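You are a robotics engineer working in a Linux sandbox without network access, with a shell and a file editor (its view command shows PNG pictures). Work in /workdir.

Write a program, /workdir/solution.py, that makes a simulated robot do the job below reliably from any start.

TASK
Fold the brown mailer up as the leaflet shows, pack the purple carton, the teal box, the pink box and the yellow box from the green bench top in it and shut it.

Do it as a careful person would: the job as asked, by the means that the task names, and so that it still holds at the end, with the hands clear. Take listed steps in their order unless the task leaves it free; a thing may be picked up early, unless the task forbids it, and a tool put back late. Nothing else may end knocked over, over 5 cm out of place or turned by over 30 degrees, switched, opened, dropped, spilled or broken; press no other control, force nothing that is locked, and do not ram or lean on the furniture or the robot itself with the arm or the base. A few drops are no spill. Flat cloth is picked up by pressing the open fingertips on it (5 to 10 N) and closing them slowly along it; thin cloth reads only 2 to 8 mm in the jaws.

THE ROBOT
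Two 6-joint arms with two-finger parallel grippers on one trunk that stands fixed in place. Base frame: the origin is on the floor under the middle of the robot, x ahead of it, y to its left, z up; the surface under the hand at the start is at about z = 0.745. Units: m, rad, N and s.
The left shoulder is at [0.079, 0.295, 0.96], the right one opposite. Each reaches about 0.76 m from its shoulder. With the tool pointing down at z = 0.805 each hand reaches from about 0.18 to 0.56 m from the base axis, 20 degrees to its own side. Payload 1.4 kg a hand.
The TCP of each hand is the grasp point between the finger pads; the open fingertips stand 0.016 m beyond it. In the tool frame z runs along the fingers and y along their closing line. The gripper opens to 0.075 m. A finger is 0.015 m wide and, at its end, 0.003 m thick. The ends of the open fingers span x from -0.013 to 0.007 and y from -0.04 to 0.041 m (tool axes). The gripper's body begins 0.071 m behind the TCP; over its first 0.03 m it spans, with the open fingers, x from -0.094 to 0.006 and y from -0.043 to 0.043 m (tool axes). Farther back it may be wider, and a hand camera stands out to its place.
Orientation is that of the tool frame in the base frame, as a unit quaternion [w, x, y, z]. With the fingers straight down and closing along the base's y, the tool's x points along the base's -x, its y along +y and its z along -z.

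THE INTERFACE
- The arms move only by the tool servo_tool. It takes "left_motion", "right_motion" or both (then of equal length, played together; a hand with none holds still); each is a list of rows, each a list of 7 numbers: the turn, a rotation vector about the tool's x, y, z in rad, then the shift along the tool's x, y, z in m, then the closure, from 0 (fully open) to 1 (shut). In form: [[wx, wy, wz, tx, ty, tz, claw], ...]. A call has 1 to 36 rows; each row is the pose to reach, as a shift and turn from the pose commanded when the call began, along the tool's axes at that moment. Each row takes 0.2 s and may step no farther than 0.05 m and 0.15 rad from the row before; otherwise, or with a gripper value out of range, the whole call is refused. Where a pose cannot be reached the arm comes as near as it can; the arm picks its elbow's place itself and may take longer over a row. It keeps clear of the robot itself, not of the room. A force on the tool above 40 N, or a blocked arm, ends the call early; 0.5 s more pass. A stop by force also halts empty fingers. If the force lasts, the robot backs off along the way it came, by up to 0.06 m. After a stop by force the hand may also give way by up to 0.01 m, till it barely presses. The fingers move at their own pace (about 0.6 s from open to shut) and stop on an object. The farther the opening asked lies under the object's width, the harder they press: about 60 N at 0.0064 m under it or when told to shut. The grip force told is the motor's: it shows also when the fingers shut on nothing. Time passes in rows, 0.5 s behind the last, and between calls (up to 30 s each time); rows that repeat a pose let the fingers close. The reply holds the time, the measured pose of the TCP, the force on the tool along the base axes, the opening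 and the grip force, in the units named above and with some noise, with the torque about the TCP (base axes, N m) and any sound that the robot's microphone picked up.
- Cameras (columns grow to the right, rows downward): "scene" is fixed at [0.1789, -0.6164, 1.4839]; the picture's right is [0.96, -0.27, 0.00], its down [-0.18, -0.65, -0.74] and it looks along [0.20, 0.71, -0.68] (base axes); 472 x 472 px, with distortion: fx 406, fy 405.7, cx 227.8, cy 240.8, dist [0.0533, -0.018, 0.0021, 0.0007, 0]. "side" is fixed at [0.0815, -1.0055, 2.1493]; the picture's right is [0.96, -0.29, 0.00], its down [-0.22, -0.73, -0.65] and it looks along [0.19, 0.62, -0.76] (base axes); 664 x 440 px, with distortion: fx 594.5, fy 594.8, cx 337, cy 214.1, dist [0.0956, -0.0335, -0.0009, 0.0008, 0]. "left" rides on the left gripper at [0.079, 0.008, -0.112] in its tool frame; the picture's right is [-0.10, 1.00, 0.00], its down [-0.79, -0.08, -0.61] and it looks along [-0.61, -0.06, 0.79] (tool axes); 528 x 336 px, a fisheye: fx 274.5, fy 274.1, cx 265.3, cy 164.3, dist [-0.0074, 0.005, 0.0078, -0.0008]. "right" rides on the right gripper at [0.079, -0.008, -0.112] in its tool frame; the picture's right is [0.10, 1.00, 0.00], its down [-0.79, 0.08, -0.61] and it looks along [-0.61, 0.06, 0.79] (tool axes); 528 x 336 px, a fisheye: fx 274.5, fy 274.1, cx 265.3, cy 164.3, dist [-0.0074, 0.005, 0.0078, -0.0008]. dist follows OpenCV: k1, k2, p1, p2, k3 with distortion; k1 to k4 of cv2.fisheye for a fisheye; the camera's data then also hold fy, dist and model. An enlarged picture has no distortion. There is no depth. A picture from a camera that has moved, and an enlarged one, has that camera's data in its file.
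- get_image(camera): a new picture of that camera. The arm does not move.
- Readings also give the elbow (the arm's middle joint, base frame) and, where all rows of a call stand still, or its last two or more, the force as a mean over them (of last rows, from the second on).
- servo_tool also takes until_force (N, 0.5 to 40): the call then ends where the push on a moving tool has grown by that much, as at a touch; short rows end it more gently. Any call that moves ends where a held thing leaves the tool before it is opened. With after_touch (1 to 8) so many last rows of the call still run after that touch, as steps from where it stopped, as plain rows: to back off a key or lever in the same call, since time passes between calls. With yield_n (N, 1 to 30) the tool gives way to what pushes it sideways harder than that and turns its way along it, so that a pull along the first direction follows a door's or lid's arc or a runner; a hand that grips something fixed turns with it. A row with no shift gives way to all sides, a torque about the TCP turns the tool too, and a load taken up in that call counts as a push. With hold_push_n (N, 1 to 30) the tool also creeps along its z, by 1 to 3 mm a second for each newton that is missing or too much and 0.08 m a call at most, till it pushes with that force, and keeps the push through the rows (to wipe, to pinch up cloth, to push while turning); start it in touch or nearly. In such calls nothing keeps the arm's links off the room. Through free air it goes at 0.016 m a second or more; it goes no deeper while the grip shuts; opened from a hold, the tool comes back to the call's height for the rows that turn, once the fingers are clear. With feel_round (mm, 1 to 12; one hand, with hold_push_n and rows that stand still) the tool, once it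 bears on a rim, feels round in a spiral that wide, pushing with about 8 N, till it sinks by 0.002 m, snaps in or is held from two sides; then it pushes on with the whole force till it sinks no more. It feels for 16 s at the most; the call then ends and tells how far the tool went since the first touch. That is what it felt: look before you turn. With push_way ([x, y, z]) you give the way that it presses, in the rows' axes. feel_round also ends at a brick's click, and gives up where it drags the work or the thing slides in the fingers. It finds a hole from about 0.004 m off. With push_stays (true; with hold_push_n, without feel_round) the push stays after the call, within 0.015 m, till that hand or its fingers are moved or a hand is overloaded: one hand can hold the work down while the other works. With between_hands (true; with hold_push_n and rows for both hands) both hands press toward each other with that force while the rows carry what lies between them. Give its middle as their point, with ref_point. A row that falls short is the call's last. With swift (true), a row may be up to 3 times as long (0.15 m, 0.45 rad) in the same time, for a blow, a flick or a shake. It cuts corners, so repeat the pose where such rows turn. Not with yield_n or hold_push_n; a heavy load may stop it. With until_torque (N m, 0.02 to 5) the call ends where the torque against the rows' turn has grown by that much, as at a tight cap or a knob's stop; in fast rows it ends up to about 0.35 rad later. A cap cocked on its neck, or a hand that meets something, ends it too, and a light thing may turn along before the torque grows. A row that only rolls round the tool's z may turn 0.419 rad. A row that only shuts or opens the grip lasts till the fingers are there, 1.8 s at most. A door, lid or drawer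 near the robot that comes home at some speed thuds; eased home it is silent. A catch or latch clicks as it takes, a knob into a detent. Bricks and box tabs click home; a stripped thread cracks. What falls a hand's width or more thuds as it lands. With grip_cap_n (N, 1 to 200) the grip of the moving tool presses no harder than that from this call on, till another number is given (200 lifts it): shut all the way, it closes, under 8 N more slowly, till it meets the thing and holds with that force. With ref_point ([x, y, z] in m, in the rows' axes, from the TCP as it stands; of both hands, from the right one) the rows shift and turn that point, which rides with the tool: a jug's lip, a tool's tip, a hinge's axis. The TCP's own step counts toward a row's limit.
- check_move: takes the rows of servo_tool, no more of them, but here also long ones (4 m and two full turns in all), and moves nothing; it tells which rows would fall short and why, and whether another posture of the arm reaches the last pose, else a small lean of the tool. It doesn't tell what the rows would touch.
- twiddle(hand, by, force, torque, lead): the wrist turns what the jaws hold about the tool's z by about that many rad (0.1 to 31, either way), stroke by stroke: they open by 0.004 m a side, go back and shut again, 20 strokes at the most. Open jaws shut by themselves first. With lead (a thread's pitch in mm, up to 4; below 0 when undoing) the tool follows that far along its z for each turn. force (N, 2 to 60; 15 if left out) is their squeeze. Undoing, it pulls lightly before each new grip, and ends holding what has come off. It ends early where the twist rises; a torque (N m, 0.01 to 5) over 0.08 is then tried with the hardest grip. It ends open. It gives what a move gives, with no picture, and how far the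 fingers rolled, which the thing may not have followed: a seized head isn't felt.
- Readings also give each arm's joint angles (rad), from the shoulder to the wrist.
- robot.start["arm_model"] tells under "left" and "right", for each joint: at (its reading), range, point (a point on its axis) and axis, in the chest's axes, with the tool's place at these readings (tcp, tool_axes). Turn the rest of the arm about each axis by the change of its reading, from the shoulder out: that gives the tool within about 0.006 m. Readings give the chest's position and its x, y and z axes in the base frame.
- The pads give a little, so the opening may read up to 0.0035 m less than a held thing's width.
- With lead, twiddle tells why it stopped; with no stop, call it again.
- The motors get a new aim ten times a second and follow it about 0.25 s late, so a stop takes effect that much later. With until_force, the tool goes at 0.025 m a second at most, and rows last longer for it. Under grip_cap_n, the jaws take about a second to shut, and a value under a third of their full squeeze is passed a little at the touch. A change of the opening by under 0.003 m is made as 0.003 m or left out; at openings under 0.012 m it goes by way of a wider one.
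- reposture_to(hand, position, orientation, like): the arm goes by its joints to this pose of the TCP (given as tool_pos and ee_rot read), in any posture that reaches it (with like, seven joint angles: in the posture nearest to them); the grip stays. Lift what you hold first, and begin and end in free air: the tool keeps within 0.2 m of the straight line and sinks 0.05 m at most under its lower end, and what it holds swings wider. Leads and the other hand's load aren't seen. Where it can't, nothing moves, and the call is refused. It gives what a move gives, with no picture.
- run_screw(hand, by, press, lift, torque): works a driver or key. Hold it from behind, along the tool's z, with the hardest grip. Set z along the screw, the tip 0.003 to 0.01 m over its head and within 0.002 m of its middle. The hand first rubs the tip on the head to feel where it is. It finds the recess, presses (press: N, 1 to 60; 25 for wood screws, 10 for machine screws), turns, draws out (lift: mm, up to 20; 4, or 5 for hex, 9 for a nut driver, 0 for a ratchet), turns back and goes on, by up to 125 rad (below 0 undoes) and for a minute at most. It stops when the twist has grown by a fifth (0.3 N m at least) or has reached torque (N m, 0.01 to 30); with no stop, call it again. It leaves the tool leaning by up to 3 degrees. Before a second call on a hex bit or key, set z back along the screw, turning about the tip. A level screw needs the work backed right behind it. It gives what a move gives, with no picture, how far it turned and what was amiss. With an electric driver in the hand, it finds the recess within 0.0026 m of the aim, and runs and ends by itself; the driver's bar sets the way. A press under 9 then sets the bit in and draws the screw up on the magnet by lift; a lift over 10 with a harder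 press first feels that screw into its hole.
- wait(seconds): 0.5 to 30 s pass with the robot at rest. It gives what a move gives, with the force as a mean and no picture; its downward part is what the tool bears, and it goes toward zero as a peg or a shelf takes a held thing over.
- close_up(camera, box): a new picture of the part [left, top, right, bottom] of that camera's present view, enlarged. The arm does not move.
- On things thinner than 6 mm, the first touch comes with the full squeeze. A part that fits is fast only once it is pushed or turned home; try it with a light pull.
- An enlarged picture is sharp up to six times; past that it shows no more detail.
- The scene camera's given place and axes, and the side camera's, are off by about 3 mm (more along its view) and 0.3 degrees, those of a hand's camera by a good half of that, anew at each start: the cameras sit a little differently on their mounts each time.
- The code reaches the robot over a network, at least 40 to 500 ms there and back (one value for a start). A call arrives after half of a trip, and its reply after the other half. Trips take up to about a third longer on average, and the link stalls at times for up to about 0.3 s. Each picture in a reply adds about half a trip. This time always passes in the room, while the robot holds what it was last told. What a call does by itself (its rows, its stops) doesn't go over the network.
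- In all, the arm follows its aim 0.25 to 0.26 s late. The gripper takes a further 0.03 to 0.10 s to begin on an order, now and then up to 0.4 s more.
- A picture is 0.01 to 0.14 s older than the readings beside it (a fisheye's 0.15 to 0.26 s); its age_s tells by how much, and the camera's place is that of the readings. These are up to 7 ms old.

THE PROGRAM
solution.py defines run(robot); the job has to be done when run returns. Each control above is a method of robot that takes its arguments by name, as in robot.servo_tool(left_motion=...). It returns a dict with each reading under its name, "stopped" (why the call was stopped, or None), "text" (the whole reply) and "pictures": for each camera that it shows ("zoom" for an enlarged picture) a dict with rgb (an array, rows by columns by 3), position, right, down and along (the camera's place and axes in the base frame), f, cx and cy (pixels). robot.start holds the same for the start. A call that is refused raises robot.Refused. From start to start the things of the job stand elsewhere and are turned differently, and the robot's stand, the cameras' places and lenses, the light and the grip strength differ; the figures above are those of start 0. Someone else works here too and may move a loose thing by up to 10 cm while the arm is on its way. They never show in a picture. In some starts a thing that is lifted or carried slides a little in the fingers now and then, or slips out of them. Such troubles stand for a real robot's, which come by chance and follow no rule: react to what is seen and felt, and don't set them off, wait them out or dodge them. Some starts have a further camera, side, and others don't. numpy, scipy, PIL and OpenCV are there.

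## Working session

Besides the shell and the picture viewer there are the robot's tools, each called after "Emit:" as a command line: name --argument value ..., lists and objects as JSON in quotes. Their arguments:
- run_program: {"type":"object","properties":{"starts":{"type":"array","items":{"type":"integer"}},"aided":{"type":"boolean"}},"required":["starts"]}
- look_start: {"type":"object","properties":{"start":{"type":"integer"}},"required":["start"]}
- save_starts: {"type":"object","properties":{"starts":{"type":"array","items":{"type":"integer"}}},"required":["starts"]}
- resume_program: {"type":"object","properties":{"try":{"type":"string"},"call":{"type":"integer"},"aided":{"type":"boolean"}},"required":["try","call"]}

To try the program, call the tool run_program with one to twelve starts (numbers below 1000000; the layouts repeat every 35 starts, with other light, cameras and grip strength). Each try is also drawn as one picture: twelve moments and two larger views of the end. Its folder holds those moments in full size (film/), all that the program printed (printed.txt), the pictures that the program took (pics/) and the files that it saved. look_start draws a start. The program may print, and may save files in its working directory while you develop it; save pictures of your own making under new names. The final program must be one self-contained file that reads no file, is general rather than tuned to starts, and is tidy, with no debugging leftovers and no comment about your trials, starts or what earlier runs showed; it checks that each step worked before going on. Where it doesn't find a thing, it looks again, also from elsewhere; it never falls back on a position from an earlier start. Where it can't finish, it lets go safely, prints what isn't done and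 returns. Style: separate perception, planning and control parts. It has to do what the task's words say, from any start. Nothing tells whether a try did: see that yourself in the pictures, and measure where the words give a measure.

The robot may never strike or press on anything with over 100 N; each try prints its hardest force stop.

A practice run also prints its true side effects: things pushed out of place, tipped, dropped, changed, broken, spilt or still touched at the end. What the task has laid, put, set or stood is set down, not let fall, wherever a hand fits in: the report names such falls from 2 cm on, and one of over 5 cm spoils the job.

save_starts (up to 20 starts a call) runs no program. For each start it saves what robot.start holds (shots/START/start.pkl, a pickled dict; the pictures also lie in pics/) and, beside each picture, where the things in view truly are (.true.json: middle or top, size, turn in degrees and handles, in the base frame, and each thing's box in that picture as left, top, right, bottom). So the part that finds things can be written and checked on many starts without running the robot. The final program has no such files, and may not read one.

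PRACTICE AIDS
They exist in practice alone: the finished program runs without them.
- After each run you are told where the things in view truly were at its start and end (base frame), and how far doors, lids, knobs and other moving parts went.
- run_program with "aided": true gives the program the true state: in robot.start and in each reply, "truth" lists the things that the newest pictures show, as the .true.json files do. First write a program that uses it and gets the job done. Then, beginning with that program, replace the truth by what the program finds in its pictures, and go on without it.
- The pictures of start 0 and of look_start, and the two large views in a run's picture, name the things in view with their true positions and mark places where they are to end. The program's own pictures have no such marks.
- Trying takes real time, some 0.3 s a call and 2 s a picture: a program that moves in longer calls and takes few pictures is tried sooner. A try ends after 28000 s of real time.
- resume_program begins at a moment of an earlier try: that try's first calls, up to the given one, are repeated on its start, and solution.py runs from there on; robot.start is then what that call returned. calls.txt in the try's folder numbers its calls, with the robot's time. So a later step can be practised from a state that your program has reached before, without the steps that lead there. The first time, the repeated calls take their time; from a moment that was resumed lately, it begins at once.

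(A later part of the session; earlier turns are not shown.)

```bash
cd /workdir; cat src/4_planning.py
```

```text
# ======================================================================================
# Planning
# ======================================================================================

class Target:
    """A pose of the fingertips, the jaws' opening, and the force and torque to exert there."""

    def __init__(self, tip, opening=None, force=(0, 0, 0), torque=(0, 0, 0)):
        self.tip, self.opening = tip, opening
        self.force, self.torque = np.array(force, float), np.array(torque, float)

    def pressing(self, force, at=(0, 0, 0)):
        """With a further force, at a point given in the tool's axes."""
        torque = np.cross(self.tip[:3, :3] @ at, force)
        return Target(self.tip, self.opening, self.force + force, self.torque + torque)

    def opened(self, opening):
        return Target(self.tip, opening, self.force, self.torque)

    def relaxed(self):
        return Target(self.tip, self.opening)

    def backed(self, distance):
        return Target(self.tip @ shift(z=-distance), self.opening)

    def shifted(self, x=0, y=0, z=0):
        return Target(shift(x, y, z) @ self.tip, self.opening)

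    def moved(self, matrix):
        axes = matrix[:3, :3]
        return Target(matrix @ self.tip, self.opening, axes @ self.force, axes @ self.torque)

    def mirrored(self):
        flip = np.array([-1, 1, 1])
        tip = np.diag([*flip, 1]) @ self.tip @ np.diag([1, -1, 1, 1])
        return Target(tip, self.opening, flip * self.force, -flip * self.torque)

    def toward(self, other, share):
        return Target(between(self.tip, other.tip, share), other.opening,
                      self.force + share * (other.force - self.force),
                      self.torque + share * (other.torque - self.torque))


def for_hand(hand, targets):
    """Targets on the mailer's right side, or their mirror images for the left hand."""
    return {hand: [target if hand == "right" else target.mirrored() for target in targets]}


def fingertip(point, attitude, opening=0):
    return Target(pose(leaning(*attitude), point), opening)


def behind(panel, angles, x, y, gap=0):
    """A point at a gap from the outer face of a panel."""
    return carried(panel_poses(angles)[panel], (x, y, -CARD / 2 - gap))


def inward(panel, angles):
    return panel_poses(angles)[panel][:3, 2]


def pushing(panel, angles, x, y, gap, attitude, force):
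    """Shut fingers that push on the outer face of a panel."""
    point = np.maximum(behind(panel, angles, x, y, gap), (-np.inf, -np.inf, 7))
    return fingertip(point, attitude).pressing(force * inward(panel, angles))


def pinching(panel, angles, x, y, pointing, face):
    """Jaws on both faces of a panel, pointing along a direction of the blank."""
    along = unit([*pointing, 0])
    axes = np.column_stack([np.cross(face * Z, along), face * Z, along])
    return Target(panel_poses(angles)[panel] @ pose(axes, (x, y, 0)), 0)


# ---- Where to look from (base frame) -------------------------------------------------

def watching(hand):
    """Beside the work, with the hand's camera on it."""
    return fingertip((315, 15 - SIDE[hand] * 185, 975), (25, -SIDE[hand] * 112, 180), WIDEST)


def resting(hand):
    return fingertip((300, -SIDE[hand] * 265, 925), (0, 180, 180), WIDEST)


def surveying(hand):
    """Places from which one hand sees its half of the bench."""
    return [fingertip((x, -SIDE[hand] * y, z), (lean, -SIDE[hand] * azimuth, 180), WIDEST)
            for x, y, z, lean, azimuth in ((270, 200, 965, 0, 180), (470, 160, 955, 32, 180),
                                           (470, 340, 955, 30, 195), (290, 370, 950, 0, 180))]


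def calibrating(hand, blank):
    """Varied postures from which the hand's camera sees the flat blank."""
    x, y = np.clip(blank[:2, 3], (350, -50), (420, 80))
    side = -SIDE[hand]
    postures = [(0, 150, 900, 0, 0, 0), (100, 140, 840, -.5, -.3, 1.4), (-20, 170, 830, -.6, 0, 1.5),
                (60, 120, 830, 0, -.5, .7), (-30, 130, 850, 0, 0, -.1), (80, 180, 880, -.3, -.6, 0),
                (0, 190, 820, .15, -.1, 1.2), (40, 120, 860, -.7, -.2, .6)]
    return [Target(pose(rotation([rx * side, ry, 0]) @ rotation([0, 0, -rz * side]) @ leaning(0, 180, 180),
                        (x + dx, y + side * dy, z)), 0) for dx, dy, z, rx, ry, rz in postures]


# ---- Moving the boxes ----------------------------------------------------------------

RELAY = (370, 15)           # where the right hand leaves a box for the left
HOVER = 85
# Balls around the open hand: x, y, z from the fingertips, and the radius.
HAND_HULL = np.array([(0, 38, 0, 6), (0, -38, 0, 6), (0, 50, -82, 14), (0, -50, -82, 14), (-85, 35, -94, 14),
                      (-85, -35, -94, 14), (89, 0, -126, 18), (-44, 0, -160, 42)], float)


def box_grasp(box, lean, azimuth):
    """The tip's pose in a box's frame, with level jaws that lean toward an azimuth."""
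    axes = leaning(lean, azimuth, 180)
    height = box.size[2] / 2 - 4 + 5 * abs(sind(lean))
    return pose(axes, np.append(axes[:2, 2] * 6, height))


def box_grasps(box):
    """All ways to take a box, best first: the grasp, the same once the jaws have squared it, its width."""
    choices = [(azimuth, twist, box.size[1], abs(twist)) for azimuth in (0, 180)
               for twist in ((0, -10, 10, -20, 20) if box.size[1] > 30 else (0, -15, 15, -30, 30))]
    if box.size[0] < WIDEST - 10:
        choices += [(azimuth, 0, box.size[0], box.size[0] / 2 - 10) for azimuth in (-90, 90)]
    grasps = [(cost + .4 * abs(lean - 12), lean, azimuth, twist, width)
              for azimuth, twist, width, cost in choices for lean in (-38, -30, -20, -10, 0, 12, 22, 30, 38)]
    return [(box_grasp(box, lean, azimuth + twist), box_grasp(box, lean, azimuth), width)
            for _, lean, azimuth, twist, width in sorted(grasps)]


def can_stand(arm, tips, others, margin):
    """For many tip poses: does the arm reach them, and the hand miss the trunk and the other boxes?"""
    centres, radii = tips[:, None, :3, 3] + HAND_HULL[:, :3] @ tips[:, :3, :3].swapaxes(1, 2), HAND_HULL[:, 3]
    beside_trunk = np.maximum((centres[..., [0, 2, 2]] - (180, 890, 800)) * (1, 1, -1), 0)
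    clear = length(beside_trunk) > radii
    for box in others:
        beyond = np.abs(carried(inverse(box.place), centres) - Z * box.size[2] / 2) - box.size / 2
        clear &= length(np.maximum(beyond, 0)) > radii + 6
    return clear.all(1) & (arm.margins(tips) > margin)


def can_take(arm, places, grasp, others, margin):
    """For many places of a box: can the hand come down to this grasp on it?"""
    tips = np.array(places).reshape(-1, 4, 4) @ grasp
    return np.all([can_stand(arm, tips @ shift(z=-back), others, margin) for back in (0, 40, HOVER)], axis=0)


def plan_transfer(arm, box, others, places):
    """The best grasp that takes a box to one of the places, which come in order of preference."""
    places = np.array(places).reshape(-1, 4, 4)
    turns = np.abs(wrapped(np.degrees(np.arctan2(places[:, 1, 0], places[:, 0, 0])) - bench_place(box.place)[2]))
    plans = []
    for rank, (grasp, squared, width) in enumerate(box_grasps(box)):
        if len(plans) < 12 and can_take(arm, [box.place], grasp, others, .15)[0]:
            for index in np.flatnonzero(can_take(arm, places, squared, others, .15) & (turns < 140))[:20]:
                way = [shift(z=20) @ between(box.place, places[index], share) @ squared for share in np.linspace(0, 1, 9)]
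                if can_stand(arm, np.array(way), [], .08).all():
                    plans.append((rank + 60 * index / len(places), rank, grasp, squared, width, places[index]))
                    break
    return min(plans)[2:] if plans else None


def parking_places(arm, box, others, bench):
    """Places at the bench's left end, clear of the folding, from which the box can be packed."""
    front, back, left = bench
    spots = [(x, y) for y in (440, 470, 500, 410, 380) for x in np.arange(max(front + 50, 280), back - 60, 10)
             if y < max(left - 90, 450) and (y > 430 or x > 520)
             and all(length(other.place[:2, 3] - (x, y)) > box.radius + other.radius + 5 for other in others)]
    places = [on_bench(x, y, yaw) for x, y in sorted(spots, key=lambda spot: spot[0] + 2 * abs(spot[1] - 440))
              for yaw in sorted(range(-165, 181, 15), key=lambda yaw: abs(sind(yaw - 20)))]
    usable = np.any([can_take(arm, places, grasp, others, .25) for grasp in packing_grasps(box)], axis=0)
    return list(itertools.compress(places, usable))


def dragging(arm, box):
    """The stroke of shut fingers that press on a far box and draw it nearer."""
    away = unit((box.place[:3, 3] - arm.shoulder) * (1, 1, 0))
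    attitude = (52, np.degrees(np.arctan2(-away[1], -away[0])), 90 * arm.side)
    start = fingertip(box.place[:3, 3] + 4 * away + box.size[2] * Z, attitude)
    return start, start.shifted(*-110 * away).pressing(-2 * away)


def carrying_height(box, place, others):
    """As low as the boxes along the way allow."""
    way = np.linspace(box.place[:2, 3], place[:2, 3], 20)
    return max([15] + [other.size[2] + 10 for other in others
                       if length(way - other.place[:2, 3]).min() < box.radius + other.radius + 25])


# Where each box goes in the mailer: x, y, the way its length runs, and its tilt about the mailer's
# x and y, which keeps the fingers off the walls. The wings and the tuck come down outside these.
PACKING = {"purple carton": (24, 34, 180, 21, 0), "pink box": (-45, -3, -90, 0, 11),
           "teal box": (4, -15, -90, 0, 0), "yellow box": (52, -14, -90, 0, -13)}


def packing_grasps(box):
    return [box_grasp(box, 25 if box.size[1] > 30 else 12, azimuth) for azimuth in (0, 180)]


def packed_pose(box):
    """The box's pose in the mailer at the moment when its lowest edge touches the floor."""
    x, y, yaw, about_x, about_y = PACKING[box.name]
    tilted = pose(rotation(np.radians([about_x, about_y, 0])) @ rotation(Z * np.radians(yaw)), (x, y, 0))
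    return shift(z=CARD - carried(tilted, box.corners)[:, 2].min()) @ tilted


# ---- Sliding the blank (base frame) --------------------------------------------------

PRESSING_SPOTS = folded(inner_points(15, 14), {}) * (1, 1, 0)


def work_place(bench):
    """Where the first two walls are raised: turned so that the lid keeps clear of the leaflet."""
    return on_bench(np.clip(bench[1] - 265, 372, 385), 40, -42)


def next_slide(place, goal, bench):
    """A place on the way to the goal that one stroke reaches."""
    yaw, wanted = bench_place(place)[2], bench_place(goal)[2]
    middle, end = carried(place, BLANK_MIDDLE), carried(goal, BLANK_MIDDLE)
    if abs(wrapped(wanted - yaw)) > 32:
        turned = on_bench(0, 0, yaw + 35 * np.sign(wrapped(wanted - yaw)))
        end[0] = min(end[0], bench[1] - 10 - carried(turned, BORDER - BLANK_MIDDLE)[:, 0].max())
        end[0] = max(end[0], bench[0] + 90)
    else:
        turned = on_bench(0, 0, yaw + 1.12 * wrapped(wanted - yaw))
    end = middle + (end - middle) * min(1.1, 110 / (length(end - middle) + 1))
    return pose(turned[:3, :3], end) @ shift(*-BLANK_MIDDLE)


def sliding(arm, start, end, bench):
    """The stroke of one hand that presses on the blank and takes it from start to end."""
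    centred = shift(*BLANK_MIDDLE)
    places = [between(start @ centred, end @ centred, share) @ inverse(centred) for share in np.linspace(0, 1, 9)]
    tracks = np.array([carried(place, PRESSING_SPOTS) for place in places]).swapaxes(0, 1) + Z
    wanted = carried(places[4], BLANK_MIDDLE) - (25, 135 * arm.side, 0)
    for track in sorted(tracks, key=lambda track: length((track[4] - wanted) * (.7, 1, 0))):
        stroke, nearest = [], track[:, 0].min()
        for point, step in zip(track, np.diff(track, axis=0, prepend=track[:1])):
            away = point - arm.shoulder
            lean = min(np.interp(length(away[:2]), (300, 560), (12, 30)), np.interp(nearest, (250, 400), (-22, 30)))
            stroke.append(fingertip(point, (lean, np.degrees(np.arctan2(-away[1], -away[0])), 180))
                          .pressing(3.6 * unit(step) - 8 * Z))
        if nearest > max(bench[0] + 25, 250) and arm.margins([target.tip for target in stroke]).min() > .25:
            return stroke
    raise Failed("the blank lies out of reach")


# ---- The front and back walls (from here on in the mailer's frame) -------------------

FRONT_DEPTH = 68
HOLDING_DOWN = fingertip((-25, 32, 1), (20, 150, 90))


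def spanning_front(angle, span, inner=0, outer=0, height=-3):
    """One pad on the front wall's crease and one at its edge, each pressing down so hard."""
    crease = np.array([55, -59, CARD])
    edge = carried(panel_poses({"front": angle})["front"], (55, -127, 0)) + Z * CARD / 2
    way = unit(edge - crease - Z * CARD * (angle <= 0))
    axes = np.column_stack([-X, -way, np.cross(X, way)]) @ rotation(Y * np.radians(-10))
    target = Target(pose(axes, crease + Z * height + way * span / 2 - 6 * axes[:, 0]), span)
    return target.pressing(-inner * Z, (6, span / 2, 0)).pressing(-outer * Z, (6, -span / 2, 0))


def front_push(angle, force):
    """The fingers lift the front wall from below at first, then push it over."""
    low = max(0, 56 - angle)
    return pushing("front", {"front": angle}, 52, -127 + 12 * cosd(low), 3 + 12 * sind(low), (25, -92, 90), force)


def front_hold(angle):
    return pinching("front", {"front": angle}, 45, -105, (0, 1), -1)


def propped(place, angle):
    """The blank tilted up on its right and far corners, so that a hand gets under its left."""
    return place @ turn_about((240, 53, 0), (-94, 162, 0), angle)


def back_hold(angle, slant=29, x=-118, y=108):
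    return pinching("back", {"back": angle}, x, y, (cosd(slant), -sind(slant)), -1)


def back_turn(start, angle):
    """In the base frame: the back wall is turned up while the blank comes down and swings round."""
    x, y, yaw = bench_place(start)
    x, yaw, tilt = lookup(angle, [(0, x, yaw, 24), (30, x, -60, 12), (60, 410, -75, 0), (100, 420, -88, 0)])
    moment = 30 + 2 * angle
    target = back_hold(angle).moved(propped(on_bench(x, y, yaw), tilt))
    down = moment / 118 + np.interp(angle, (70, 130), (0, 2))
    return Target(target.tip, 0, -down * Z, .6 * moment * on_bench(x, y, yaw)[:3, 0])


# ---- The ears and side walls (planned on the right side) -----------------------------

FOLD_PLACE = on_bench(387, 0, -90)


def handle(angle):
    return pinching("front", {"front": angle}, 65, -85, (-sind(20), cosd(20)), -1)


def ear_push(wall, wall_angle, angle, effort=1, gap=3):
    if wall == "back":
        give, azimuth = lookup(angle, [(0, 0, 20), (30, 3, 16), (60, 1.5, 12), (90, 0, 9.7), (150, -5, 5)])
        attitude, y = (42, azimuth, -15), 78
    else:
        give, attitude, y = 0, (38, np.interp(angle, (0, 60, 140), (-20, 0, 10)), 180), -78
    ear = f"right {wall} ear"
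    return pushing(ear, {wall: wall_angle + give, ear: angle}, 135, y, gap, attitude, effort * (.5 + angle / 200))


def ear_hold(back, ear):
    return pinching("right back ear", {"back": back, "right back ear": ear}, 122, 88, (-sind(42), -cosd(42)), 1)


def side_jaws(point, outward, forward, opening=0, force=(0, 0, 0)):
    """Jaws that close along x, with the inner pad at a point, leaning outward and to the robot."""
    axes = axes_along(-np.array([sind(outward), -sind(forward) * cosd(outward), cosd(forward) * cosd(outward)]), -Y)
    return Target(pose(axes, point - axes[:, 1] * opening / 2), opening).pressing(force, (0, opening / 2, 0))


def side_roll(outer, curl, inset=30):
    """One pad raises the side and curls it over; the other comes down outside the outer wall."""
    angles, total = {"right outer": outer, "right top": curl / 2, "right inner": curl / 2}, outer + curl
    outward, forward = lookup(total, [(0, 60, 0), (60, 55, 5), (135, 22, 15), (195, 18, 20), (250, 0, 20)])
    slant = max(0, 107 - outward - total)
    point = behind("right inner", angles, 240 - inset * cosd(slant), -10, 2 + inset * sind(slant))
    span = (np.interp(total, (200, 245), (118, 104)) - point[0]) / cosd(outward)
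    axes = panel_poses(angles)["right inner"]
    target = side_jaws(point, outward, forward, min(WIDEST, np.interp(total, (138, 165), (0, 1)) * span),
                       np.interp(total, (0, 135, 270), (.3, .7, 1.8)) * axes[:3, 2])
    return target.pressing(np.interp(curl, (100, 135), (0, 2.5)) * axes[:3, 0])


def side_hold(height, forward=20):
    return side_jaws(np.array([94.7, -10, height]), 0, forward)


# ---- The lid -------------------------------------------------------------------------

WING_HEIGHT = 122


def wing_jaws(point, opening):
    """Jaws from the side, closing along y, with the front pad at a point."""
    return fingertip(point + Y * opening / 2, (68, 0, 180), opening)


def wing_push(angle, effort=1, gap=3, lever=40):
    """The front pad folds the wing in, while the other comes behind the lid."""
    angles = {**WALLS_UP, "right wing": angle}
    point = behind("right wing", angles, 87.4 + lever, WING_HEIGHT + 57.6, gap)
    force = effort * np.interp(angle, (0, 20, 150), (0, .6, 1.8)) * inward("right wing", angles)
    return wing_jaws(point, max(0, 72 - point[1])).pressing(force)


WING_PINCH = wing_jaws(np.array([65, 60.4 - 2 * CARD, WING_HEIGHT]), 2 * CARD).opened(0)


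def tuck_push(angle, force, gap=3):
    attitude = (np.interp(angle, (0, 90, 125), (38, 20, 30)), -90, 180)
    return pushing("tuck", {**WALLS_UP, "tuck": angle}, -20, 290, gap + 14 * sind(max(0, 38 - angle)), attitude, force)


def lid_turn(angle):
    return turn_about((0, 59, 69.4), X, angle)


def on_lid(panel, lid, tuck, distance, gap=0):
    """A point on the outside of the lid or the tuck, at a distance from the crease between them."""
    return behind(panel, {**WALLS_UP, "lid": lid, "tuck": tuck}, 30, 242 + distance * (1 if panel == "tuck" else -1), gap)


def lid_jaws(pad, slope, opening, rear=False, force=(0, 0, 0)):
    """Jaws astride the tuck's crease, with the front or the rear pad at a point."""
    way, sign = Y * cosd(slope) + Z * sind(slope), -1 if rear else 1
    tip = pose(axes_along(np.cross(way, X), X), pad + sign * way * opening / 2)
    return Target(tip, opening).pressing(force, (0, sign * opening / 2, 0))
```

```bash
cd /workdir; cat src/5_control.py src/hook.py tools/build.sh tools/l.sh
```

```text
# ======================================================================================
# Control
# ======================================================================================

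class Slipped(Failed):
    """What a hand carried has left it."""


class Order:
    """What is commanded to one hand in one row, and what that is meant to bring about."""

    def __init__(self, target, tcp, ordered, planned, way):
        self.target, self.tcp, self.ordered, self.planned, self.way = target, tcp, ordered, planned, way


class Hand:
    """One arm's state. Its soft joints are commanded beyond their aim, by friction and load."""

    STIFFNESS = np.array([80e3, 80e3, 80e3, 10e3, 10e3, 10e3])      # N mm / rad
    LAG_RISING = np.array([8, 23, 15, 22, 18, 20]) / 1000           # rad
    LAG_FALLING = np.array([6, 29, 20, 27, 20, 20]) / 1000
    GIVE = 0.078                                                    # unread bending, as a share of the lag

    def __init__(self, name, start):
        self.name, self.arm = name, Arm(name, start)
        self.read(start)
        self.restart()

    def read(self, reply):
        w, *xyz = reply[f"{self.name}_ee_rot"]
        self.tcp = pose(Rotation.from_quat([*xyz, w]).as_matrix(), np.array(reply[f"{self.name}_tool_pos"]) * 1000)
        self.joints = np.array(reply[f"{self.name}_joint angles"])[JOINTS]
        self.width = reply[f"{self.name}_grip_width"] * 1000

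    def restart(self):
        """Takes the measured pose as the commanded one, as the robot does after a stop."""
        target = Target(self.arm.true_tip(self.joints), min(self.width, WIDEST))
        self.order, self.sent = Order(target, self.tcp, self.joints, self.joints, np.zeros(6)), self.tcp

    @property
    def aim(self):
        return self.order.target

    @property
    def links(self):
        return self.joints - self.GIVE * (self.order.ordered - self.joints)

    @property
    def tip(self):
        return self.arm.true_tip(self.links)

    def softness(self, way):
        """How far the tip gives for each newton along a direction."""
        torques = self.arm.torques(self.order.planned, way, np.zeros(3))
        return (1 + self.GIVE) * (torques ** 2 / self.STIFFNESS).sum()

    def orders(self, targets, from_reading):
        way, last, orders = self.order.way.copy(), (self.links if from_reading else self.order.planned).copy(), []
        for target in targets:
            joints = self.arm.joints_for(target.tip)
            moving = np.abs(joints - last) > .002
            way[moving], last[moving] = np.sign(joints - last)[moving], joints[moving]
            lag = way * np.where(way > 0, self.LAG_RISING, self.LAG_FALLING)
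            lag += self.arm.torques(joints, target.force, target.torque) / self.STIFFNESS
            ordered = np.clip(joints + (1 + self.GIVE) * lag, self.arm.low + .01, self.arm.high - .01)
            orders.append(Order(target, self.arm.chain(ordered)[0] @ inverse(TIP), ordered, joints, way.copy()))
        return orders

    def row(self, order):
        step = inverse(self.sent) @ order.tcp
        closure = float(np.clip(1 - order.target.opening / WIDEST, 0, 1))
        return [*rotation_vector(step).tolist(), *(step[:3, 3] / 1000).tolist(), closure]


class Rig:
    """Plays paths of targets on the robot."""

    ROW_TIME, MOST_ROWS = 0.2, 36

    def __init__(self, robot):
        self.robot, self.heard = robot, ""
        self.hands = {name: Hand(name, robot.start) for name in HANDS}

    def move(self, frame=np.eye(4), speed=150, spin=40, hold=0, grip=None, from_reading=False, carrying=False, **paths):
        """Takes each named hand through its targets, which are given in a frame."""
        current = {name: self.hands[name].aim for name in paths}
        steps = {name: [] for name in paths}
        for index in range(max(len(path) for path in paths.values())):
            wanted = {name: path[min(index, len(path) - 1)].moved(frame) for name, path in paths.items()}
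            count = 1
            for name, target in wanted.items():
                target.opening = current[name].opening if target.opening is None else target.opening
                distance, angle = apart(current[name].tip, target.tip)
                seconds = max(distance / speed, angle / spin, length(target.force - current[name].force) / 30)
                count = max(count, int(np.ceil(seconds / self.ROW_TIME - 1e-6)))
            for name in paths:
                steps[name] += [current[name].toward(wanted[name], (k + 1) / count) for k in range(count)]
            current = wanted
        orders = [self.hands[name].orders(steps[name], from_reading) for name in paths]
        rows = [dict(zip(paths, row)) for row in zip(*orders)]
        self.heard = ""
        self._play(rows + rows[-1:] * hold, {} if grip is None else {"grip_cap_n": grip}, carrying)

    def settle(self, name):
        """Takes out what friction has left of a hand's error in free air."""
        for _ in range(2):
            if apart(self.hands[name].tip, self.hands[name].aim.tip)[0] > 2:
                self.move(**{name: [self.hands[name].aim]}, from_reading=True, hold=1)

    def wait(self, seconds):
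        self._read(self.robot.wait(seconds=seconds))

    def _read(self, reply):
        self.heard += str(reply.get("heard") or "")
        for hand in self.hands.values():
            hand.read(reply)

    def _within_limits(self, rows):
        """Puts rows in between where a step is longer than the robot allows."""
        last, result = {name: hand.sent for name, hand in self.hands.items()}, []
        for row in rows:
            count = int(np.max([np.divide(apart(last[name], row[name].tcp), (49, 8.4)) for name in row])) + 1
            result += [{name: Order(order.target, between(last[name], order.tcp, (k + 1) / count), order.ordered,
                                    order.planned, order.way) for name, order in row.items()} for k in range(count)]
            last = {name: order.tcp for name, order in row.items()}
        return result

    def _play(self, rows, options, carrying):
        rows = self._within_limits(rows)
        while rows:
            batch, rows = rows[:self.MOST_ROWS], rows[self.MOST_ROWS:]
            motions = {f"{name}_motion": [self.hands[name].row(row[name]) for row in batch] for name in batch[0]}
            reply = self.robot.servo_tool(**motions, **options)
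            self._read(reply)
            for name, order in batch[-1].items():
                self.hands[name].order, self.hands[name].sent = order, order.tcp
            stop = reply["stopped"] or ""
            if "left the tool" in stop and not carrying:
                # Card that gives way in the jaws stops the call and slackens both hands: go on.
                for hand in self.hands.values():
                    hand.sent = hand.tcp
                idle = {name: hand.order for name, hand in self.hands.items() if name not in batch[0]}
                self._play([idle] if idle else [], {}, False)
                done = re.search(r"row (\d+)", stop)
                rows = self._within_limits(batch[min(int(done[1]) if done else len(batch), len(batch) - 1):] + rows)
            elif stop or "out of reach" in reply["text"]:
                for name in HANDS if stop else batch[0]:
                    self.hands[name].restart()
                raise Slipped(stop) if "left the tool" in stop else Failed(stop or "an arm fell short")


class Eyes:
    """Takes pictures, and gives them the true poses of their cameras."""

    def __init__(self, robot, hands):
        self.robot, self.hands = robot, hands
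        pictures = robot.start["pictures"]
        self.lenses = {name: Lens(picture) for name, picture in pictures.items()}
        self.seats = {name: inverse(self._bearer(name)) @ camera_pose(picture) for name, picture in pictures.items()}
        self.fixed = {name: np.eye(4) for name in pictures if name not in HANDS}
        self.tints = {}

    def _bearer(self, camera):
        return self.hands[camera].tcp @ TIP if camera in HANDS else np.eye(4)

    def _correction(self, camera):
        if camera not in HANDS:
            return self.fixed[camera]
        hand = self.hands[camera]
        return hand.tip @ hand.arm.mount(hand.arm.errors) @ inverse(self._bearer(camera))

    def _view(self, camera, picture):
        return View(picture, self._correction(camera) @ camera_pose(picture), self.tints[camera])

    def whole(self, camera):
        picture = self.robot.get_image(camera=camera)["pictures"][camera]
        if camera not in self.tints:
            self.tints[camera] = bench_tint(picture["rgb"])
        return self._view(camera, picture)

    def close(self, camera, points):
        """An enlarged view of some points."""
        lens = self.lenses[camera]
        place = self._correction(camera) @ self._bearer(camera) @ self.seats[camera]
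        pixels = lens.project(carried(inverse(place), points))
        size = np.array([lens.width, lens.height])
        margin = 30 * lens.focal[0] / length(points.mean(0) - place[:3, 3])
        low = np.clip(pixels.min(0) - margin, 0, size - 60)
        high = np.clip(pixels.max(0) + margin, low + 60, size)
        reply = self.robot.close_up(camera=camera, box=[int(value) for value in (*low, *high)])
        return self._view(camera, reply["pictures"]["zoom"])


import os, pickle, sys, time, traceback, copy

def _short(k):
    k=k.replace('brown mailer ','').replace('wall top','top').replace(' wall','').replace('lid wing','wing').replace('tuck flap','tuck')
    return k
def _tiny(k): return k.replace('right ','R').replace('left ','L').replace('front ear','fe').replace('back ear','be').replace('front','f').replace('back','b')
def _f(v,d=0): return '('+' '.join(f'{x:.{d}f}' for x in v)+')'

class Spy:
    def __init__(s,robot):
        s.r,s.n,s.start,s.Refused,s.things,s.t=robot,0,robot.start,robot.Refused,{},0
        s.out=open('log.txt','w');s.take(robot.start);s.shown={};s.offset=np.eye(4);s.pics=[];s.fric=[]
    def take(s,r):
        s.t=r.get('t',s.t);s.last=r
        if r.get('truth') is not None:
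            s.fresh={t['name'] for t in r['truth']}
            for t in r['truth']: s.things[t['name']]=t
    def __getattr__(s,name):
        def call(**k):
            try: r=getattr(s.r,name)(**k)
            except s.Refused as e: s.say('!! refused',name,e);raise
            s.n+=1;s.take(r)
            if r.get('stopped') or 'out of reach' in r['text'] or r.get('heard'):
                s.say('!!' if not r.get('heard') or r.get('stopped') else '..',*[l for l in r['text'].split('\n') if not l.startswith(('t:','left_','right_','left joint','right joint','chest','stops so far'))])
            return r
        return call
    def say(s,*a): print(f'#{s.n} {s.t:.0f}s',*a,file=s.out,flush=True)
    def angles(s): return {_short(k):t['now'] for k,t in s.things.items() if 'now' in t and k.startswith('brown')}
    def true_place(s,name='brown mailer'):
        t=s.things.get(name)
        if t: return s.offset@on_bench(t['centre'][0]*1000,t['centre'][1]*1000,t['yaw']+(90 if name!='brown mailer' else 0))
    def news(s):
        out=[]
        for k,v in s.angles().items():
            if abs(v-s.shown.get(k,0))>=2: s.shown[k]=v;out.append(f'{_tiny(k)}={v:.0f}')
        for k in ('brown mailer',*BOX_SIZES):
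            t=s.things.get(k)
            if t:
                v=np.r_[np.array(t['centre'])*1000-[0,0,745],t['yaw'],t.get('tilt',0)]
                if np.abs(v-s.shown.get(k,999)).max()>=3: s.shown[k]=v;out.append(('M' if k[0]=='b' else k[:2])+_f(v))
        return ' '.join(out)

def _caller():
    f=sys._getframe(2);names=[]
    while f and len(names)<2:
        if isinstance(f.f_locals.get('self'),Job) and f.f_code.co_name not in('move','until','attempt','look','pick','locate') and f.f_code.co_name[0] not in '<_': names.append(f.f_code.co_name)
        f=f.f_back
    return names[0] if names else '?'

def _slim(p): return {**{k:v for k,v in p.items() if k!='rgb'},'png':cv2.imencode('.png',p['rgb'])[1]}

def run(robot):
    spy=Spy(robot);resume=HOOK.get('resume');states={};looks=[]
    if resume:
        first,st=pickle.load(open(f'/workdir/runs/{resume[0]}/states.pkl','rb'));st=st[resume[1]];spy.start=first;spy.n=resume[1]
    first=spy.start
    job=Job(spy);rig=job.rig
    if resume:
        for h,hand in job.hands.items():
            hand.read(robot.start);e,hand.sent,(tip,op,F,M),rest=st['hands'][h];hand.arm.errors=e;hand.order=Order(Target(tip,op,F,M),*rest)
        for k,v in st['job'].items(): setattr(job,k,v)
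        for k,v in st['boxes'].items(): job.boxes[k].__dict__.update(v)
        job.eyes.fixed,job.eyes.tints,spy.offset=st['fixed'],st['tints'],st['offset'];spy.things={**st['things'],**spy.things}
    def save(step):
        states[spy.n]=copy.deepcopy(dict(step=step,hands={h:(x.arm.errors,x.sent,(x.aim.tip,x.aim.opening,x.aim.force,x.aim.torque),(x.order.tcp,x.order.ordered,x.order.planned,x.order.way)) for h,x in job.hands.items()},
            job={k:v for k,v in job.__dict__.items() if k not in('rig','hands','eyes','boxes') and not callable(v)},boxes={k:b.__dict__ for k,b in job.boxes.items()},fixed=job.eyes.fixed,tints=job.eyes.tints,offset=spy.offset,things=spy.things))
    def dump():
        pickle.dump((first,states),open('states.pkl','wb'));pickle.dump(looks,open('looks.pkl','wb'));pickle.dump(spy.fric,open('fric.pkl','wb'))
    move0=rig.move
    def move(frame=np.eye(4),**k):
        try: move0(frame,**k)
        except Failed as e: spy.say('!! failed',_caller(),e);raise
        L=[];W=job.place if job.place is not None else np.eye(4)
        for h in HANDS:
            if h in k:
                x=job.hands[h];T,A=inverse(W)@x.tip,inverse(W)@x.aim.tip;F=W[:3,:3].T@x.aim.force;r=np.degrees(rotation_vector(T@inverse(A)))
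                L.append(f"{h[0]}{_f(A[:3,3])}e{_f((T-A)[:3,3])}"+(f'r{_f(r)}' if length(r)>3 else '')+(f'F{_f(F)}' if length(F)>.5 else '')+(f'w{x.width:.1f}' if abs(x.width-x.aim.opening)>1.5 else ''))
                if length(F)<.01: spy.fric.append((h,x.order.way.copy(),x.order.ordered-x.joints,x.joints,k.get('hold',0),_caller()))
        spy.say(_caller(),*L,'|',spy.news())
    rig.move=move
    init0=View.__init__
    def init(v,picture,place,tint): init0(v,picture,place,tint);v.raw=(picture,tint)
    View.__init__=init
    def keep(kind,views,**k): looks.append(dict(kind=kind,n=spy.n,who=_caller(),views=[(_slim(v.raw[0]),v.place,v.raw[1]) for v in views],true=spy.true_place(),angles=spy.angles(),things=copy.deepcopy(spy.things),offset=spy.offset,**copy.deepcopy(k)))
    G=globals();fit0=G['fit_mailer']
    def fit(views,place,angles,unsure,*a,**k):
        t=time.process_time();out=fit0(views,place,angles,unsure,*a,**k);t=time.process_time()-t;keep('mailer',views,place=place,given=angles,unsure=unsure,out=out)
        p,a,mis=out;T=spy.true_place();TA=spy.angles()
        if T is None:
            spy.say('LOOK',_caller(),_f(bench_place(p)),' '.join(f'{_tiny(k)}={a[k]:.0f}' for k in unsure),f'mis {mis:.3f}');return out
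        d=bench_place(inverse(T)@p);bad=[k for k in unsure if k in TA and abs(a[k]-TA[k])>10];off=length(np.array(d[:2]))>6 or abs(d[2])>3.5
        spy.say('LOOK',_caller(),'d'+_f(d,1),' '.join(f'{_tiny(k)}={a[k]:.0f}/{TA.get(k,np.nan):.0f}' for k in unsure),f'mis {mis:.3f} {t:.1f}s','!! OFF' if (bad or off) and job.bench is not None else '')
        if HOOK.get('fix') and job.bench is not None and (bad or off or mis>.05): return (T if off else p),{**a,**{k:TA[k] for k in bad}},0
        return out
    G['fit_mailer']=fit
    cam0=G['fit_camera']
    def cam(view,blank,place,*a):
        out=cam0(view,blank,place,*a);keep('camera',[view],blank=blank,place=place,out=out)
        spy.say('CAM',None if out is None else _f(apart(view.place,out),1));return out
    G['fit_camera']=cam
    bench0=G['measure_bench']
    def bench(views):
        out=bench0(views);keep('bench',views,out=out);spy.say('BENCH',_f(out));return out
    G['measure_bench']=bench
    cal0=job.calibrate
    def cal():
        ok=cal0();T=spy.true_place()
        if T is not None: spy.offset=job.place@inverse(T)@spy.offset
        spy.say('CAL',ok,'' if T is None else _f(bench_place(inverse(T)@job.place),1),*[_f(x.arm.errors/Arm.ERROR_SIZES,1) for x in job.hands.values()]);return ok
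    job.calibrate=cal
    acal0=Arm.calibrate
    def acal(a,S):
        m=acal0(a,S)
        if len(S)>=7: spy.say('ARM',a.side,_f(m,1))
        return m
    Arm.calibrate=acal
    loc0=job.locate
    def locate(box,views,near=None):
        was=box.place;ok=loc0(box,views,near);T=spy.true_place(box.name);keep('box',views,name=box.name,near=near,out=box.place if ok else None,mailer=job.place)
        d=None if T is None or not ok else bench_place(inverse(T)@box.place);d=d and (d[0],d[1],wrapped(d[2],180))
        off=T is not None and (not ok or length(np.array(d[:2]))>7 or abs(d[2])>8)
        spy.say('BOX',box.colour,ok,_f(bench_place(box.place)) if ok else '','d'+_f(d,1) if d else '','!! OFF' if off else '')
        if off and HOOK.get('fix') and box.name in spy.fresh: box.place=on_bench(*bench_place(T),job.ground_at(T[:3,3]));return True
        return ok
    job.locate=locate
    look0=job.look
    def look(*a,**k):
        look0(*a,**k);save('look')
    job.look=look
    global print
    import builtins
    def print(*a,**k):
        if 'file' not in k: spy.say('!! PRINT',*a)
        builtins.print(*a,**k)
    try:
        if HOOK.get('script'): exec(HOOK['script'],dict(G,job=job,spy=spy,rig=rig));return
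        steps=job.steps()[HOOK.get('first',0):HOOK.get('last',99)]
        for name,step in steps:
            save(name);dump();spy.say('== STEP',name,'|',spy.news())
            try: step()
            except (Failed,robot.Refused) as e:
                print(f'Stopped in {name}: {e}');save('failed');job.let_go();break
        else: save('end');spy.say('== END',spy.news(),{_tiny(k):round(v) for k,v in spy.angles().items()})
    except Exception:
        print(traceback.format_exc())
    finally: dump()
cd /workdir; cat src/[1-6]_*.py > dev/prog.py
if [ "$1" = final ]; then cp dev/prog.py solution.py; else (cat dev/prog.py; echo; echo "HOOK=dict($1)"; cat src/hook.py) > solution.py; fi
cd /workdir; cat src/[1-6]_*.py > dev/prog.py; for n in "$@"; do sed -n "${n}p" dev/prog.py; done
```

```bash
cd /workdir; sed -n 1,335p src/6_job.py
```

```text
# ======================================================================================
# The job
# ======================================================================================

class Job:
    """The steps of the job. Each looks whether it has worked, and tries again if not."""

    def __init__(self, robot):
        self.rig = Rig(robot)
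        self.hands = self.rig.hands
        self.eyes = Eyes(robot, self.hands)
        self.boxes = {name: Box(name, size) for name, size in BOX_SIZES.items()}
        self.place, self.bench, self.carrier = None, None, None
        self.angles = dict.fromkeys(PANELS, 0.0)

    def steps(self):
        return [("find the mailer and the boxes", self.survey),
                ("clear the boxes out of the way", self.clear_bench),
                ("raise the front wall", self.raise_front_wall),
                ("raise the back wall", self.raise_back_wall),
                ("fold the ears in", self.fold_ears),
                ("roll the side walls in", self.roll_sides),
                ("pack the boxes", self.pack),
                ("fold the lid's flaps and shut it", self.shut_lid)]

    # ---- Shared means ----------------------------------------------------------------

    def move(self, **arguments):
        """Moves in the mailer's frame."""
        self.rig.move(self.place, **arguments)

    def aim(self, hand):
        """The hand's present target in the mailer's frame."""
        return self.hands[hand].aim.moved(inverse(self.place))

    def until(self, done, action, trouble, tries=3, unsure=None):
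        """Repeats an action until it has worked."""
        for _ in range(tries):
            if done():
                return
            try:
                action()
            except Failed as failure:
                print(f"Trying again: {failure}.")
                self.let_go()
                if unsure is not None:
                    self.look(HANDS, unsure)
        if not done():
            raise Failed(trouble)

    def let_go(self):
        """Sets down what is carried, opens both hands and takes them away."""
        if self.carrier:
            hand, height = self.carrier
            self.carrier, aim = None, self.hands[hand].aim
            self.rig.move(**{hand: [aim.shifted(z=height - aim.tip[2, 3])]}, speed=50)
        self.rig.move(**{name: [hand.aim.relaxed()] for name, hand in self.hands.items()}, grip=200)
        for name, hand in self.hands.items():
            free = hand.aim.opened(min(WIDEST, max(hand.width + 12, 28)))
            if hand.aim.tip[2, 3] < 920:
                self.rig.move(**{name: [free, free, free.backed(60)]})
            self.rig.move(**{name: [resting(name)]})

    def look(self, hands, unsure=None):
        """Measures the mailer's place, and the angles in `unsure`, with free hands and fixed cameras."""
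        unsure = unsure or {}
        away = {hand: [watching(hand)] for hand in hands if apart(self.hands[hand].aim.tip, watching(hand).tip)[0] > 1}
        if away:
            self.rig.move(**away, speed=220, hold=1)
        cameras = [*hands, *self.eyes.fixed]
        for wide in (False, True):
            if wide:
                yaws = bench_place(self.place)[2] + np.arange(-60, 61, 10)
                self.place = search_mailer([self.eyes.whole(camera) for camera in cameras], self.angles, yaws)
            points = carried(self.place, folded(OUTLINES, self.angles))
            views = [self.eyes.close(camera, points) for camera in cameras]
            place, angles, misfit = fit_mailer(views, self.place, self.angles, unsure)
            if misfit < .05:
                break
        if misfit > .15:
            raise Failed("the mailer does not look as it should")
        self.place, self.angles = place, angles

    def grasp(self, hand, target, opening, widths, lead=70):
        """Comes in along the fingers, shuts them and checks what they hold."""
        wide = target.opened(opening)
        self.move(**{hand: [wide.backed(lead), wide.backed(25), wide]}, hold=1)
        self.rig.settle(hand)
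        self.shut(hand, widths)

    def shut(self, hand, widths):
        self.rig.move(**{hand: [self.hands[hand].aim.opened(0)]}, hold=3, grip=200)
        if not widths[0] < self.hands[hand].width < widths[1]:
            raise Failed(f"the {hand} hand has missed its hold")

    def release(self, hand, opening=30, lead=70):
        slack = self.hands[hand].aim.relaxed()
        free = slack.opened(opening)
        self.rig.move(**{hand: [slack, free, free, free.backed(lead), resting(hand).opened(opening)]})

    def bring(self, hand, hold, place, weight):
        """Slides the mailer, held so, to a place and presses it on the bench there."""
        self.rig.move(place, **{hand: [hold.shifted(z=2)]}, speed=80)
        self.place = place
        self.move(**{hand: [hold, hold.pressing(-weight * Z)]}, hold=1)

    def push_over(self, hand, target_at, stages, holder):
        """Pushes a panel over in stages, fitting the force to how far the fingers trail."""
        extra, ends = 0, [*stages, stages[-1], stages[-1]]
        for start, end in zip(ends, ends[1:]):
            path = [target_at(angle, extra) for angle in np.linspace(start, end, int((end - start) / 8) + 2)[1:]]
            self.move(**{hand: path, OTHER[hand]: [holder(target) for target in path]}, speed=50, hold=1)
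            way = self.place[:3, :3] @ unit(target_at(end, 5).force)
            lag = (self.hands[hand].aim.tip - self.hands[hand].tip)[:3, 3] @ way
            if end == stages[-1] and lag < 2:
                break
            extra = np.clip(extra + .9 * lag / self.hands[hand].softness(way), -3, 5)
        return extra

    # ---- Finding things --------------------------------------------------------------

    def survey(self):
        for _ in range(3):
            if self.calibrate():
                break
        else:
            raise Failed("the flat mailer was not found")
        views = []
        for postures in zip(*[surveying(hand) for hand in HANDS]):
            self.rig.move(**{hand: [posture] for hand, posture in zip(HANDS, postures)}, speed=220, hold=1)
            views += [self.eyes.whole(hand) for hand in HANDS]
        self.bench = measure_bench(views)
        self.calibrate_fixed_cameras()
        for box in self.boxes.values():
            if not self.locate(box, views):
                self.find(box)

    def calibrate(self):
        """Finds the blank, and from views of it the errors of both arms' readings."""
        self.rig.move(**{hand: surveying(hand)[:1] for hand in HANDS}, hold=1)
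        views = [self.eyes.whole(camera) for camera in (*HANDS, *self.eyes.fixed)]
        blank = search_mailer(views, {}, np.arange(-180, 180, 10))
        blank = fit_mailer(views, blank, {}, {})[0]
        sightings = {hand: [] for hand in HANDS}
        for postures in zip(*[[watching(hand), *calibrating(hand, blank), watching(hand)] for hand in HANDS]):
            self.rig.move(**{hand: [posture] for hand, posture in zip(HANDS, postures)}, speed=200, hold=1)
            for name, hand in self.hands.items():
                view = self.eyes.whole(name)
                camera = fit_camera(view, blank, aim_camera(view, blank) if len(sightings[name]) < 3 else view.place, 1)
                if camera is not None:
                    seen = camera @ inverse(view.place) @ hand.tip @ hand.arm.mount(hand.arm.errors)
                    sightings[name].append((hand.links, seen))
                    hand.arm.calibrate(sightings[name])
        # What both arms' feet have in common is the error of the blank's first place.
        feet = [hand.arm.foot(hand.arm.errors) for hand in self.hands.values()]
        self.place = on_bench(*bench_place(inverse(between(*feet, .5)) @ blank))
        good = True
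        for name, hand in self.hands.items():
            pairs = [(joints, self.place @ inverse(blank) @ seen) for joints, seen in sightings[name]]
            if len(pairs) >= 7:
                misses = hand.arm.calibrate(pairs)
                pairs = [pair for pair, miss in zip(pairs, misses) if miss < max(2, 2.5 * np.median(misses))]
            if len(pairs) < 7 or hand.arm.calibrate(pairs).max() > 3:
                hand.arm.errors, good = 0 * hand.arm.errors, False
        return good

    def calibrate_fixed_cameras(self):
        """Corrects the fixed cameras against the blank, and gives up those that see too little of it."""
        cameras, self.eyes.fixed = self.eyes.fixed, {}
        self.look(HANDS)
        self.rig.move(**{hand: surveying(hand)[-1:] for hand in HANDS}, speed=220)
        self.eyes.fixed = cameras
        for camera in list(cameras):
            view = self.eyes.close(camera, carried(self.place, BORDER))
            place = fit_camera(view, self.place, aim_camera(view, self.place), .3)
            if place is None:
                del cameras[camera]
            else:
                cameras[camera] = place @ inverse(view.place) @ cameras[camera]

    def ground_at(self, point):
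        """The height of what lies on the bench at a point: the blank or nothing."""
        local = carried(inverse(self.place), point)
        flat = ["base"] if self.angles["back"] > 30 else PANELS
        return CARD if any(depth_in(PANELS[name][1], local) > 0 for name in flat) else 0

    def locate(self, box, views, near=None):
        point = search_box(views, box, near)
        place = None if point is None else fit_box(views, box, point, self.ground_at(point))
        if place is not None:
            box.place = place
        return place is not None

    def find(self, box):
        """Looks for a box all over the bench, from ever lower."""
        for drop in (0, 50):
            for postures in zip(*[[watching(hand), *surveying(hand)] for hand in HANDS]):
                self.rig.move(**{hand: [posture.shifted(z=-drop * (self.angles["back"] < 30))]
                                 for hand, posture in zip(HANDS, postures)}, speed=220, hold=1)
                if self.locate(box, [self.eyes.whole(camera) for camera in (*HANDS, *self.eyes.fixed)]):
                    return self.rig.move(**{hand: [resting(hand)] for hand in HANDS}, speed=220)
        raise Failed(f"the {box.name} was not found")

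    # ---- Moving the boxes ------------------------------------------------------------

    def others(self, box):
        return [other for other in self.boxes.values() if other is not box and not other.packed]

    def travel(self, hand, target):
        """Goes to a target above the boxes, whatever way the wrist has to turn."""
        here = self.hands[hand].aim
        here = here.shifted(z=max(0, 830 - here.tip[2, 3])).opened(target.opening)
        midway = Target(self.hands[hand].arm.halfway(here.tip, target.tip))
        self.rig.move(**{hand: [here, midway.shifted(z=max(0, 880 - midway.tip[2, 3])), target]}, speed=200, spin=50, hold=1)

    def draw_nearer(self, hand, box):
        start, end = dragging(self.hands[hand].arm, box)
        self.travel(hand, start.shifted(z=45))
        self.rig.move(**{hand: [start.shifted(z=8), start, start.pressing(-6 * Z)]}, speed=50, hold=1)
        self.rig.move(**{hand: [end.pressing(-6 * Z), end.relaxed(), end.shifted(z=70)]}, speed=60)
        box.place = shift(*.8 * (end.tip - start.tip)[:3, 3]) @ box.place
        self.travel(hand, surveying(hand)[1])
        if not self.locate(box, [self.eyes.whole(hand)], box.place[:2, 3]):
            self.find(box)

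    def hover(self, hand, box, grasp):
        """Looks at a box from over its grasp. Tells whether it still lies where it was."""
        target, was = Target(box.place @ grasp, WIDEST).backed(HOVER), box.place
        self.travel(hand, target)
        if not self.locate(box, [self.eyes.whole(hand)], was[:2, 3]):
            self.find(box)
            return False
        turn = wrapped(bench_place(box.place)[2] - bench_place(was)[2], 180)
        box.place = pose(was[:3, :3] @ rotation(Z * np.radians(turn)), box.place[:3, 3])
        return length((box.place - was)[:3, 3]) < 15 and abs(turn) < 12

    def pick(self, hand, box, grasp, squared, width):
        """Grips a box. Returns the tip's pose in the box's frame."""
        target = Target(box.place @ grasp, WIDEST)
        self.rig.move(**{hand: [target.backed(30), target]}, speed=90, hold=1)
        self.rig.settle(hand)
        self.rig.move(**{hand: [target.opened(0)]}, hold=6, grip=25)
        if not width - 5 < self.hands[hand].width < width + 2.5:
            self.rig.move(**{hand: [target, target, target.backed(HOVER)]}, grip=200)
            raise Slipped(f"the {box.name} is not in the jaws")
        miss = (inverse(target.tip) @ self.hands[hand].tip)[:3, 3]
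        self.carrier = hand, target.tip[2, 3]
        return squared @ shift(miss[0], 0, miss[2])

    def set_down(self, hand, target, room):
        """Lowers what is carried until it stands, and leaves it there."""
        self.rig.move(**{hand: [target.shifted(z=3), target.shifted(z=-1).pressing(-2 * Z)]}, speed=40, hold=1,
                      carrying=True)
        if (self.hands[hand].tip - target.tip)[2, 3] > 3:
            self.rig.move(**{hand: [target.shifted(z=-2).pressing(-5 * Z)]}, hold=1, carrying=True)
        free, self.carrier = target.opened(min(WIDEST, self.hands[hand].width + room)), None
        self.rig.move(**{hand: [free, free, free, free.backed(30), free.backed(HOVER)]}, speed=110, grip=200)

    def transfer(self, hand, box, places):
        """Takes a box to one of the places. Tells whether it has."""
        for _ in range(4):
            plan = plan_transfer(self.hands[hand].arm, box, self.others(box), places)
            if plan is None:
                return False
            grasp, squared, width, place = plan
            if self.hover(hand, box, grasp):
                held = Target(self.pick(hand, box, grasp, squared, width))
                place = on_bench(*bench_place(place), self.ground_at(place[:3, 3]))
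                height, start = carrying_height(box, place, self.others(box)), self.hands[hand].aim
                try:
                    self.rig.move(**{hand: [start.shifted(z=height), held.moved(place).shifted(z=height)]},
                                  speed=130, carrying=True)
                    self.set_down(hand, held.moved(place), 30)
                except Slipped:
                    self.carrier, place = None, self.hands[hand].tip @ inverse(held.tip)
                    raise
                finally:
                    box.place = on_bench(*bench_place(place), self.ground_at(place[:3, 3]))
                return True
        return False

    def park(self, box):
        """Takes a box to the bench's left end, by way of the middle if need be."""
        relay = [on_bench(RELAY[0] + dx, RELAY[1], yaw) for dx in (0, 40) for yaw in range(-180, 180, 15)]
        for _ in range(6):
            hand = "left" if box.place[1, 3] > RELAY[1] - 50 else "right"
            if self.hands[OTHER[hand]].aim.tip[2, 3] < 920:
                self.rig.move(**{OTHER[hand]: [resting(OTHER[hand])]}, speed=220)
            try:
                if hand == "left" and self.transfer(hand, box, parking_places(
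                        self.hands[hand].arm, box, self.others(box), self.bench)):
                    return
                if not self.transfer(hand, box, relay):
                    self.draw_nearer(hand, box)
            except Failed as failure:
                print(f"Trying again: {failure}.")
                self.let_go()
        raise Failed(f"the {box.name} could not be moved")

    def clear_bench(self):
        def distance(box):
            return length(box.place[:2, 3] - self.hands["left" if box.place[1, 3] > 0 else "right"].arm.shoulder[:2])

        for box in sorted(self.boxes.values(), key=lambda box: (box.place[1, 3] < 0, distance(box))):
            self.park(box)
        self.rig.move(**{hand: [resting(hand)] for hand in HANDS}, speed=220)

    # ---- The front and back walls ----------------------------------------------------

    def slide_blank(self):
        goal = work_place(self.bench)

        def there():
            distance, angle = apart(self.place, goal)
            return distance < 12 and angle < 6

        def stroke():
            end = next_slide(self.place, goal, self.bench)
            paths = {name: sliding(hand.arm, self.place, end, self.bench) for name, hand in self.hands.items()}
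            self.rig.move(**{hand: [path[0].shifted(z=80), path[0].shifted(z=22)] for hand, path in paths.items()})
            self.rig.move(**{hand: [path[0].shifted(z=7), path[0].relaxed(), path[0].relaxed().pressing(-3 * Z), path[0]]
                             for hand, path in paths.items()}, speed=40, hold=1)
            self.rig.move(**paths, speed=60)
            self.rig.move(**{hand: [path[-1].shifted(z=1).pressing(-2 * Z), path[-1].shifted(z=15), path[-1].shifted(z=70)]
                             for hand, path in paths.items()}, speed=100)
            self.place = between(self.place, end, .8)
            self.look(HANDS)

        self.until(there, stroke, "the blank would not slide into place", 14, {})

    def raise_front_wall(self):
        unsure = {"front": (-2, 110)}

        def attempt():
            if self.angles["front"] < 7:
```

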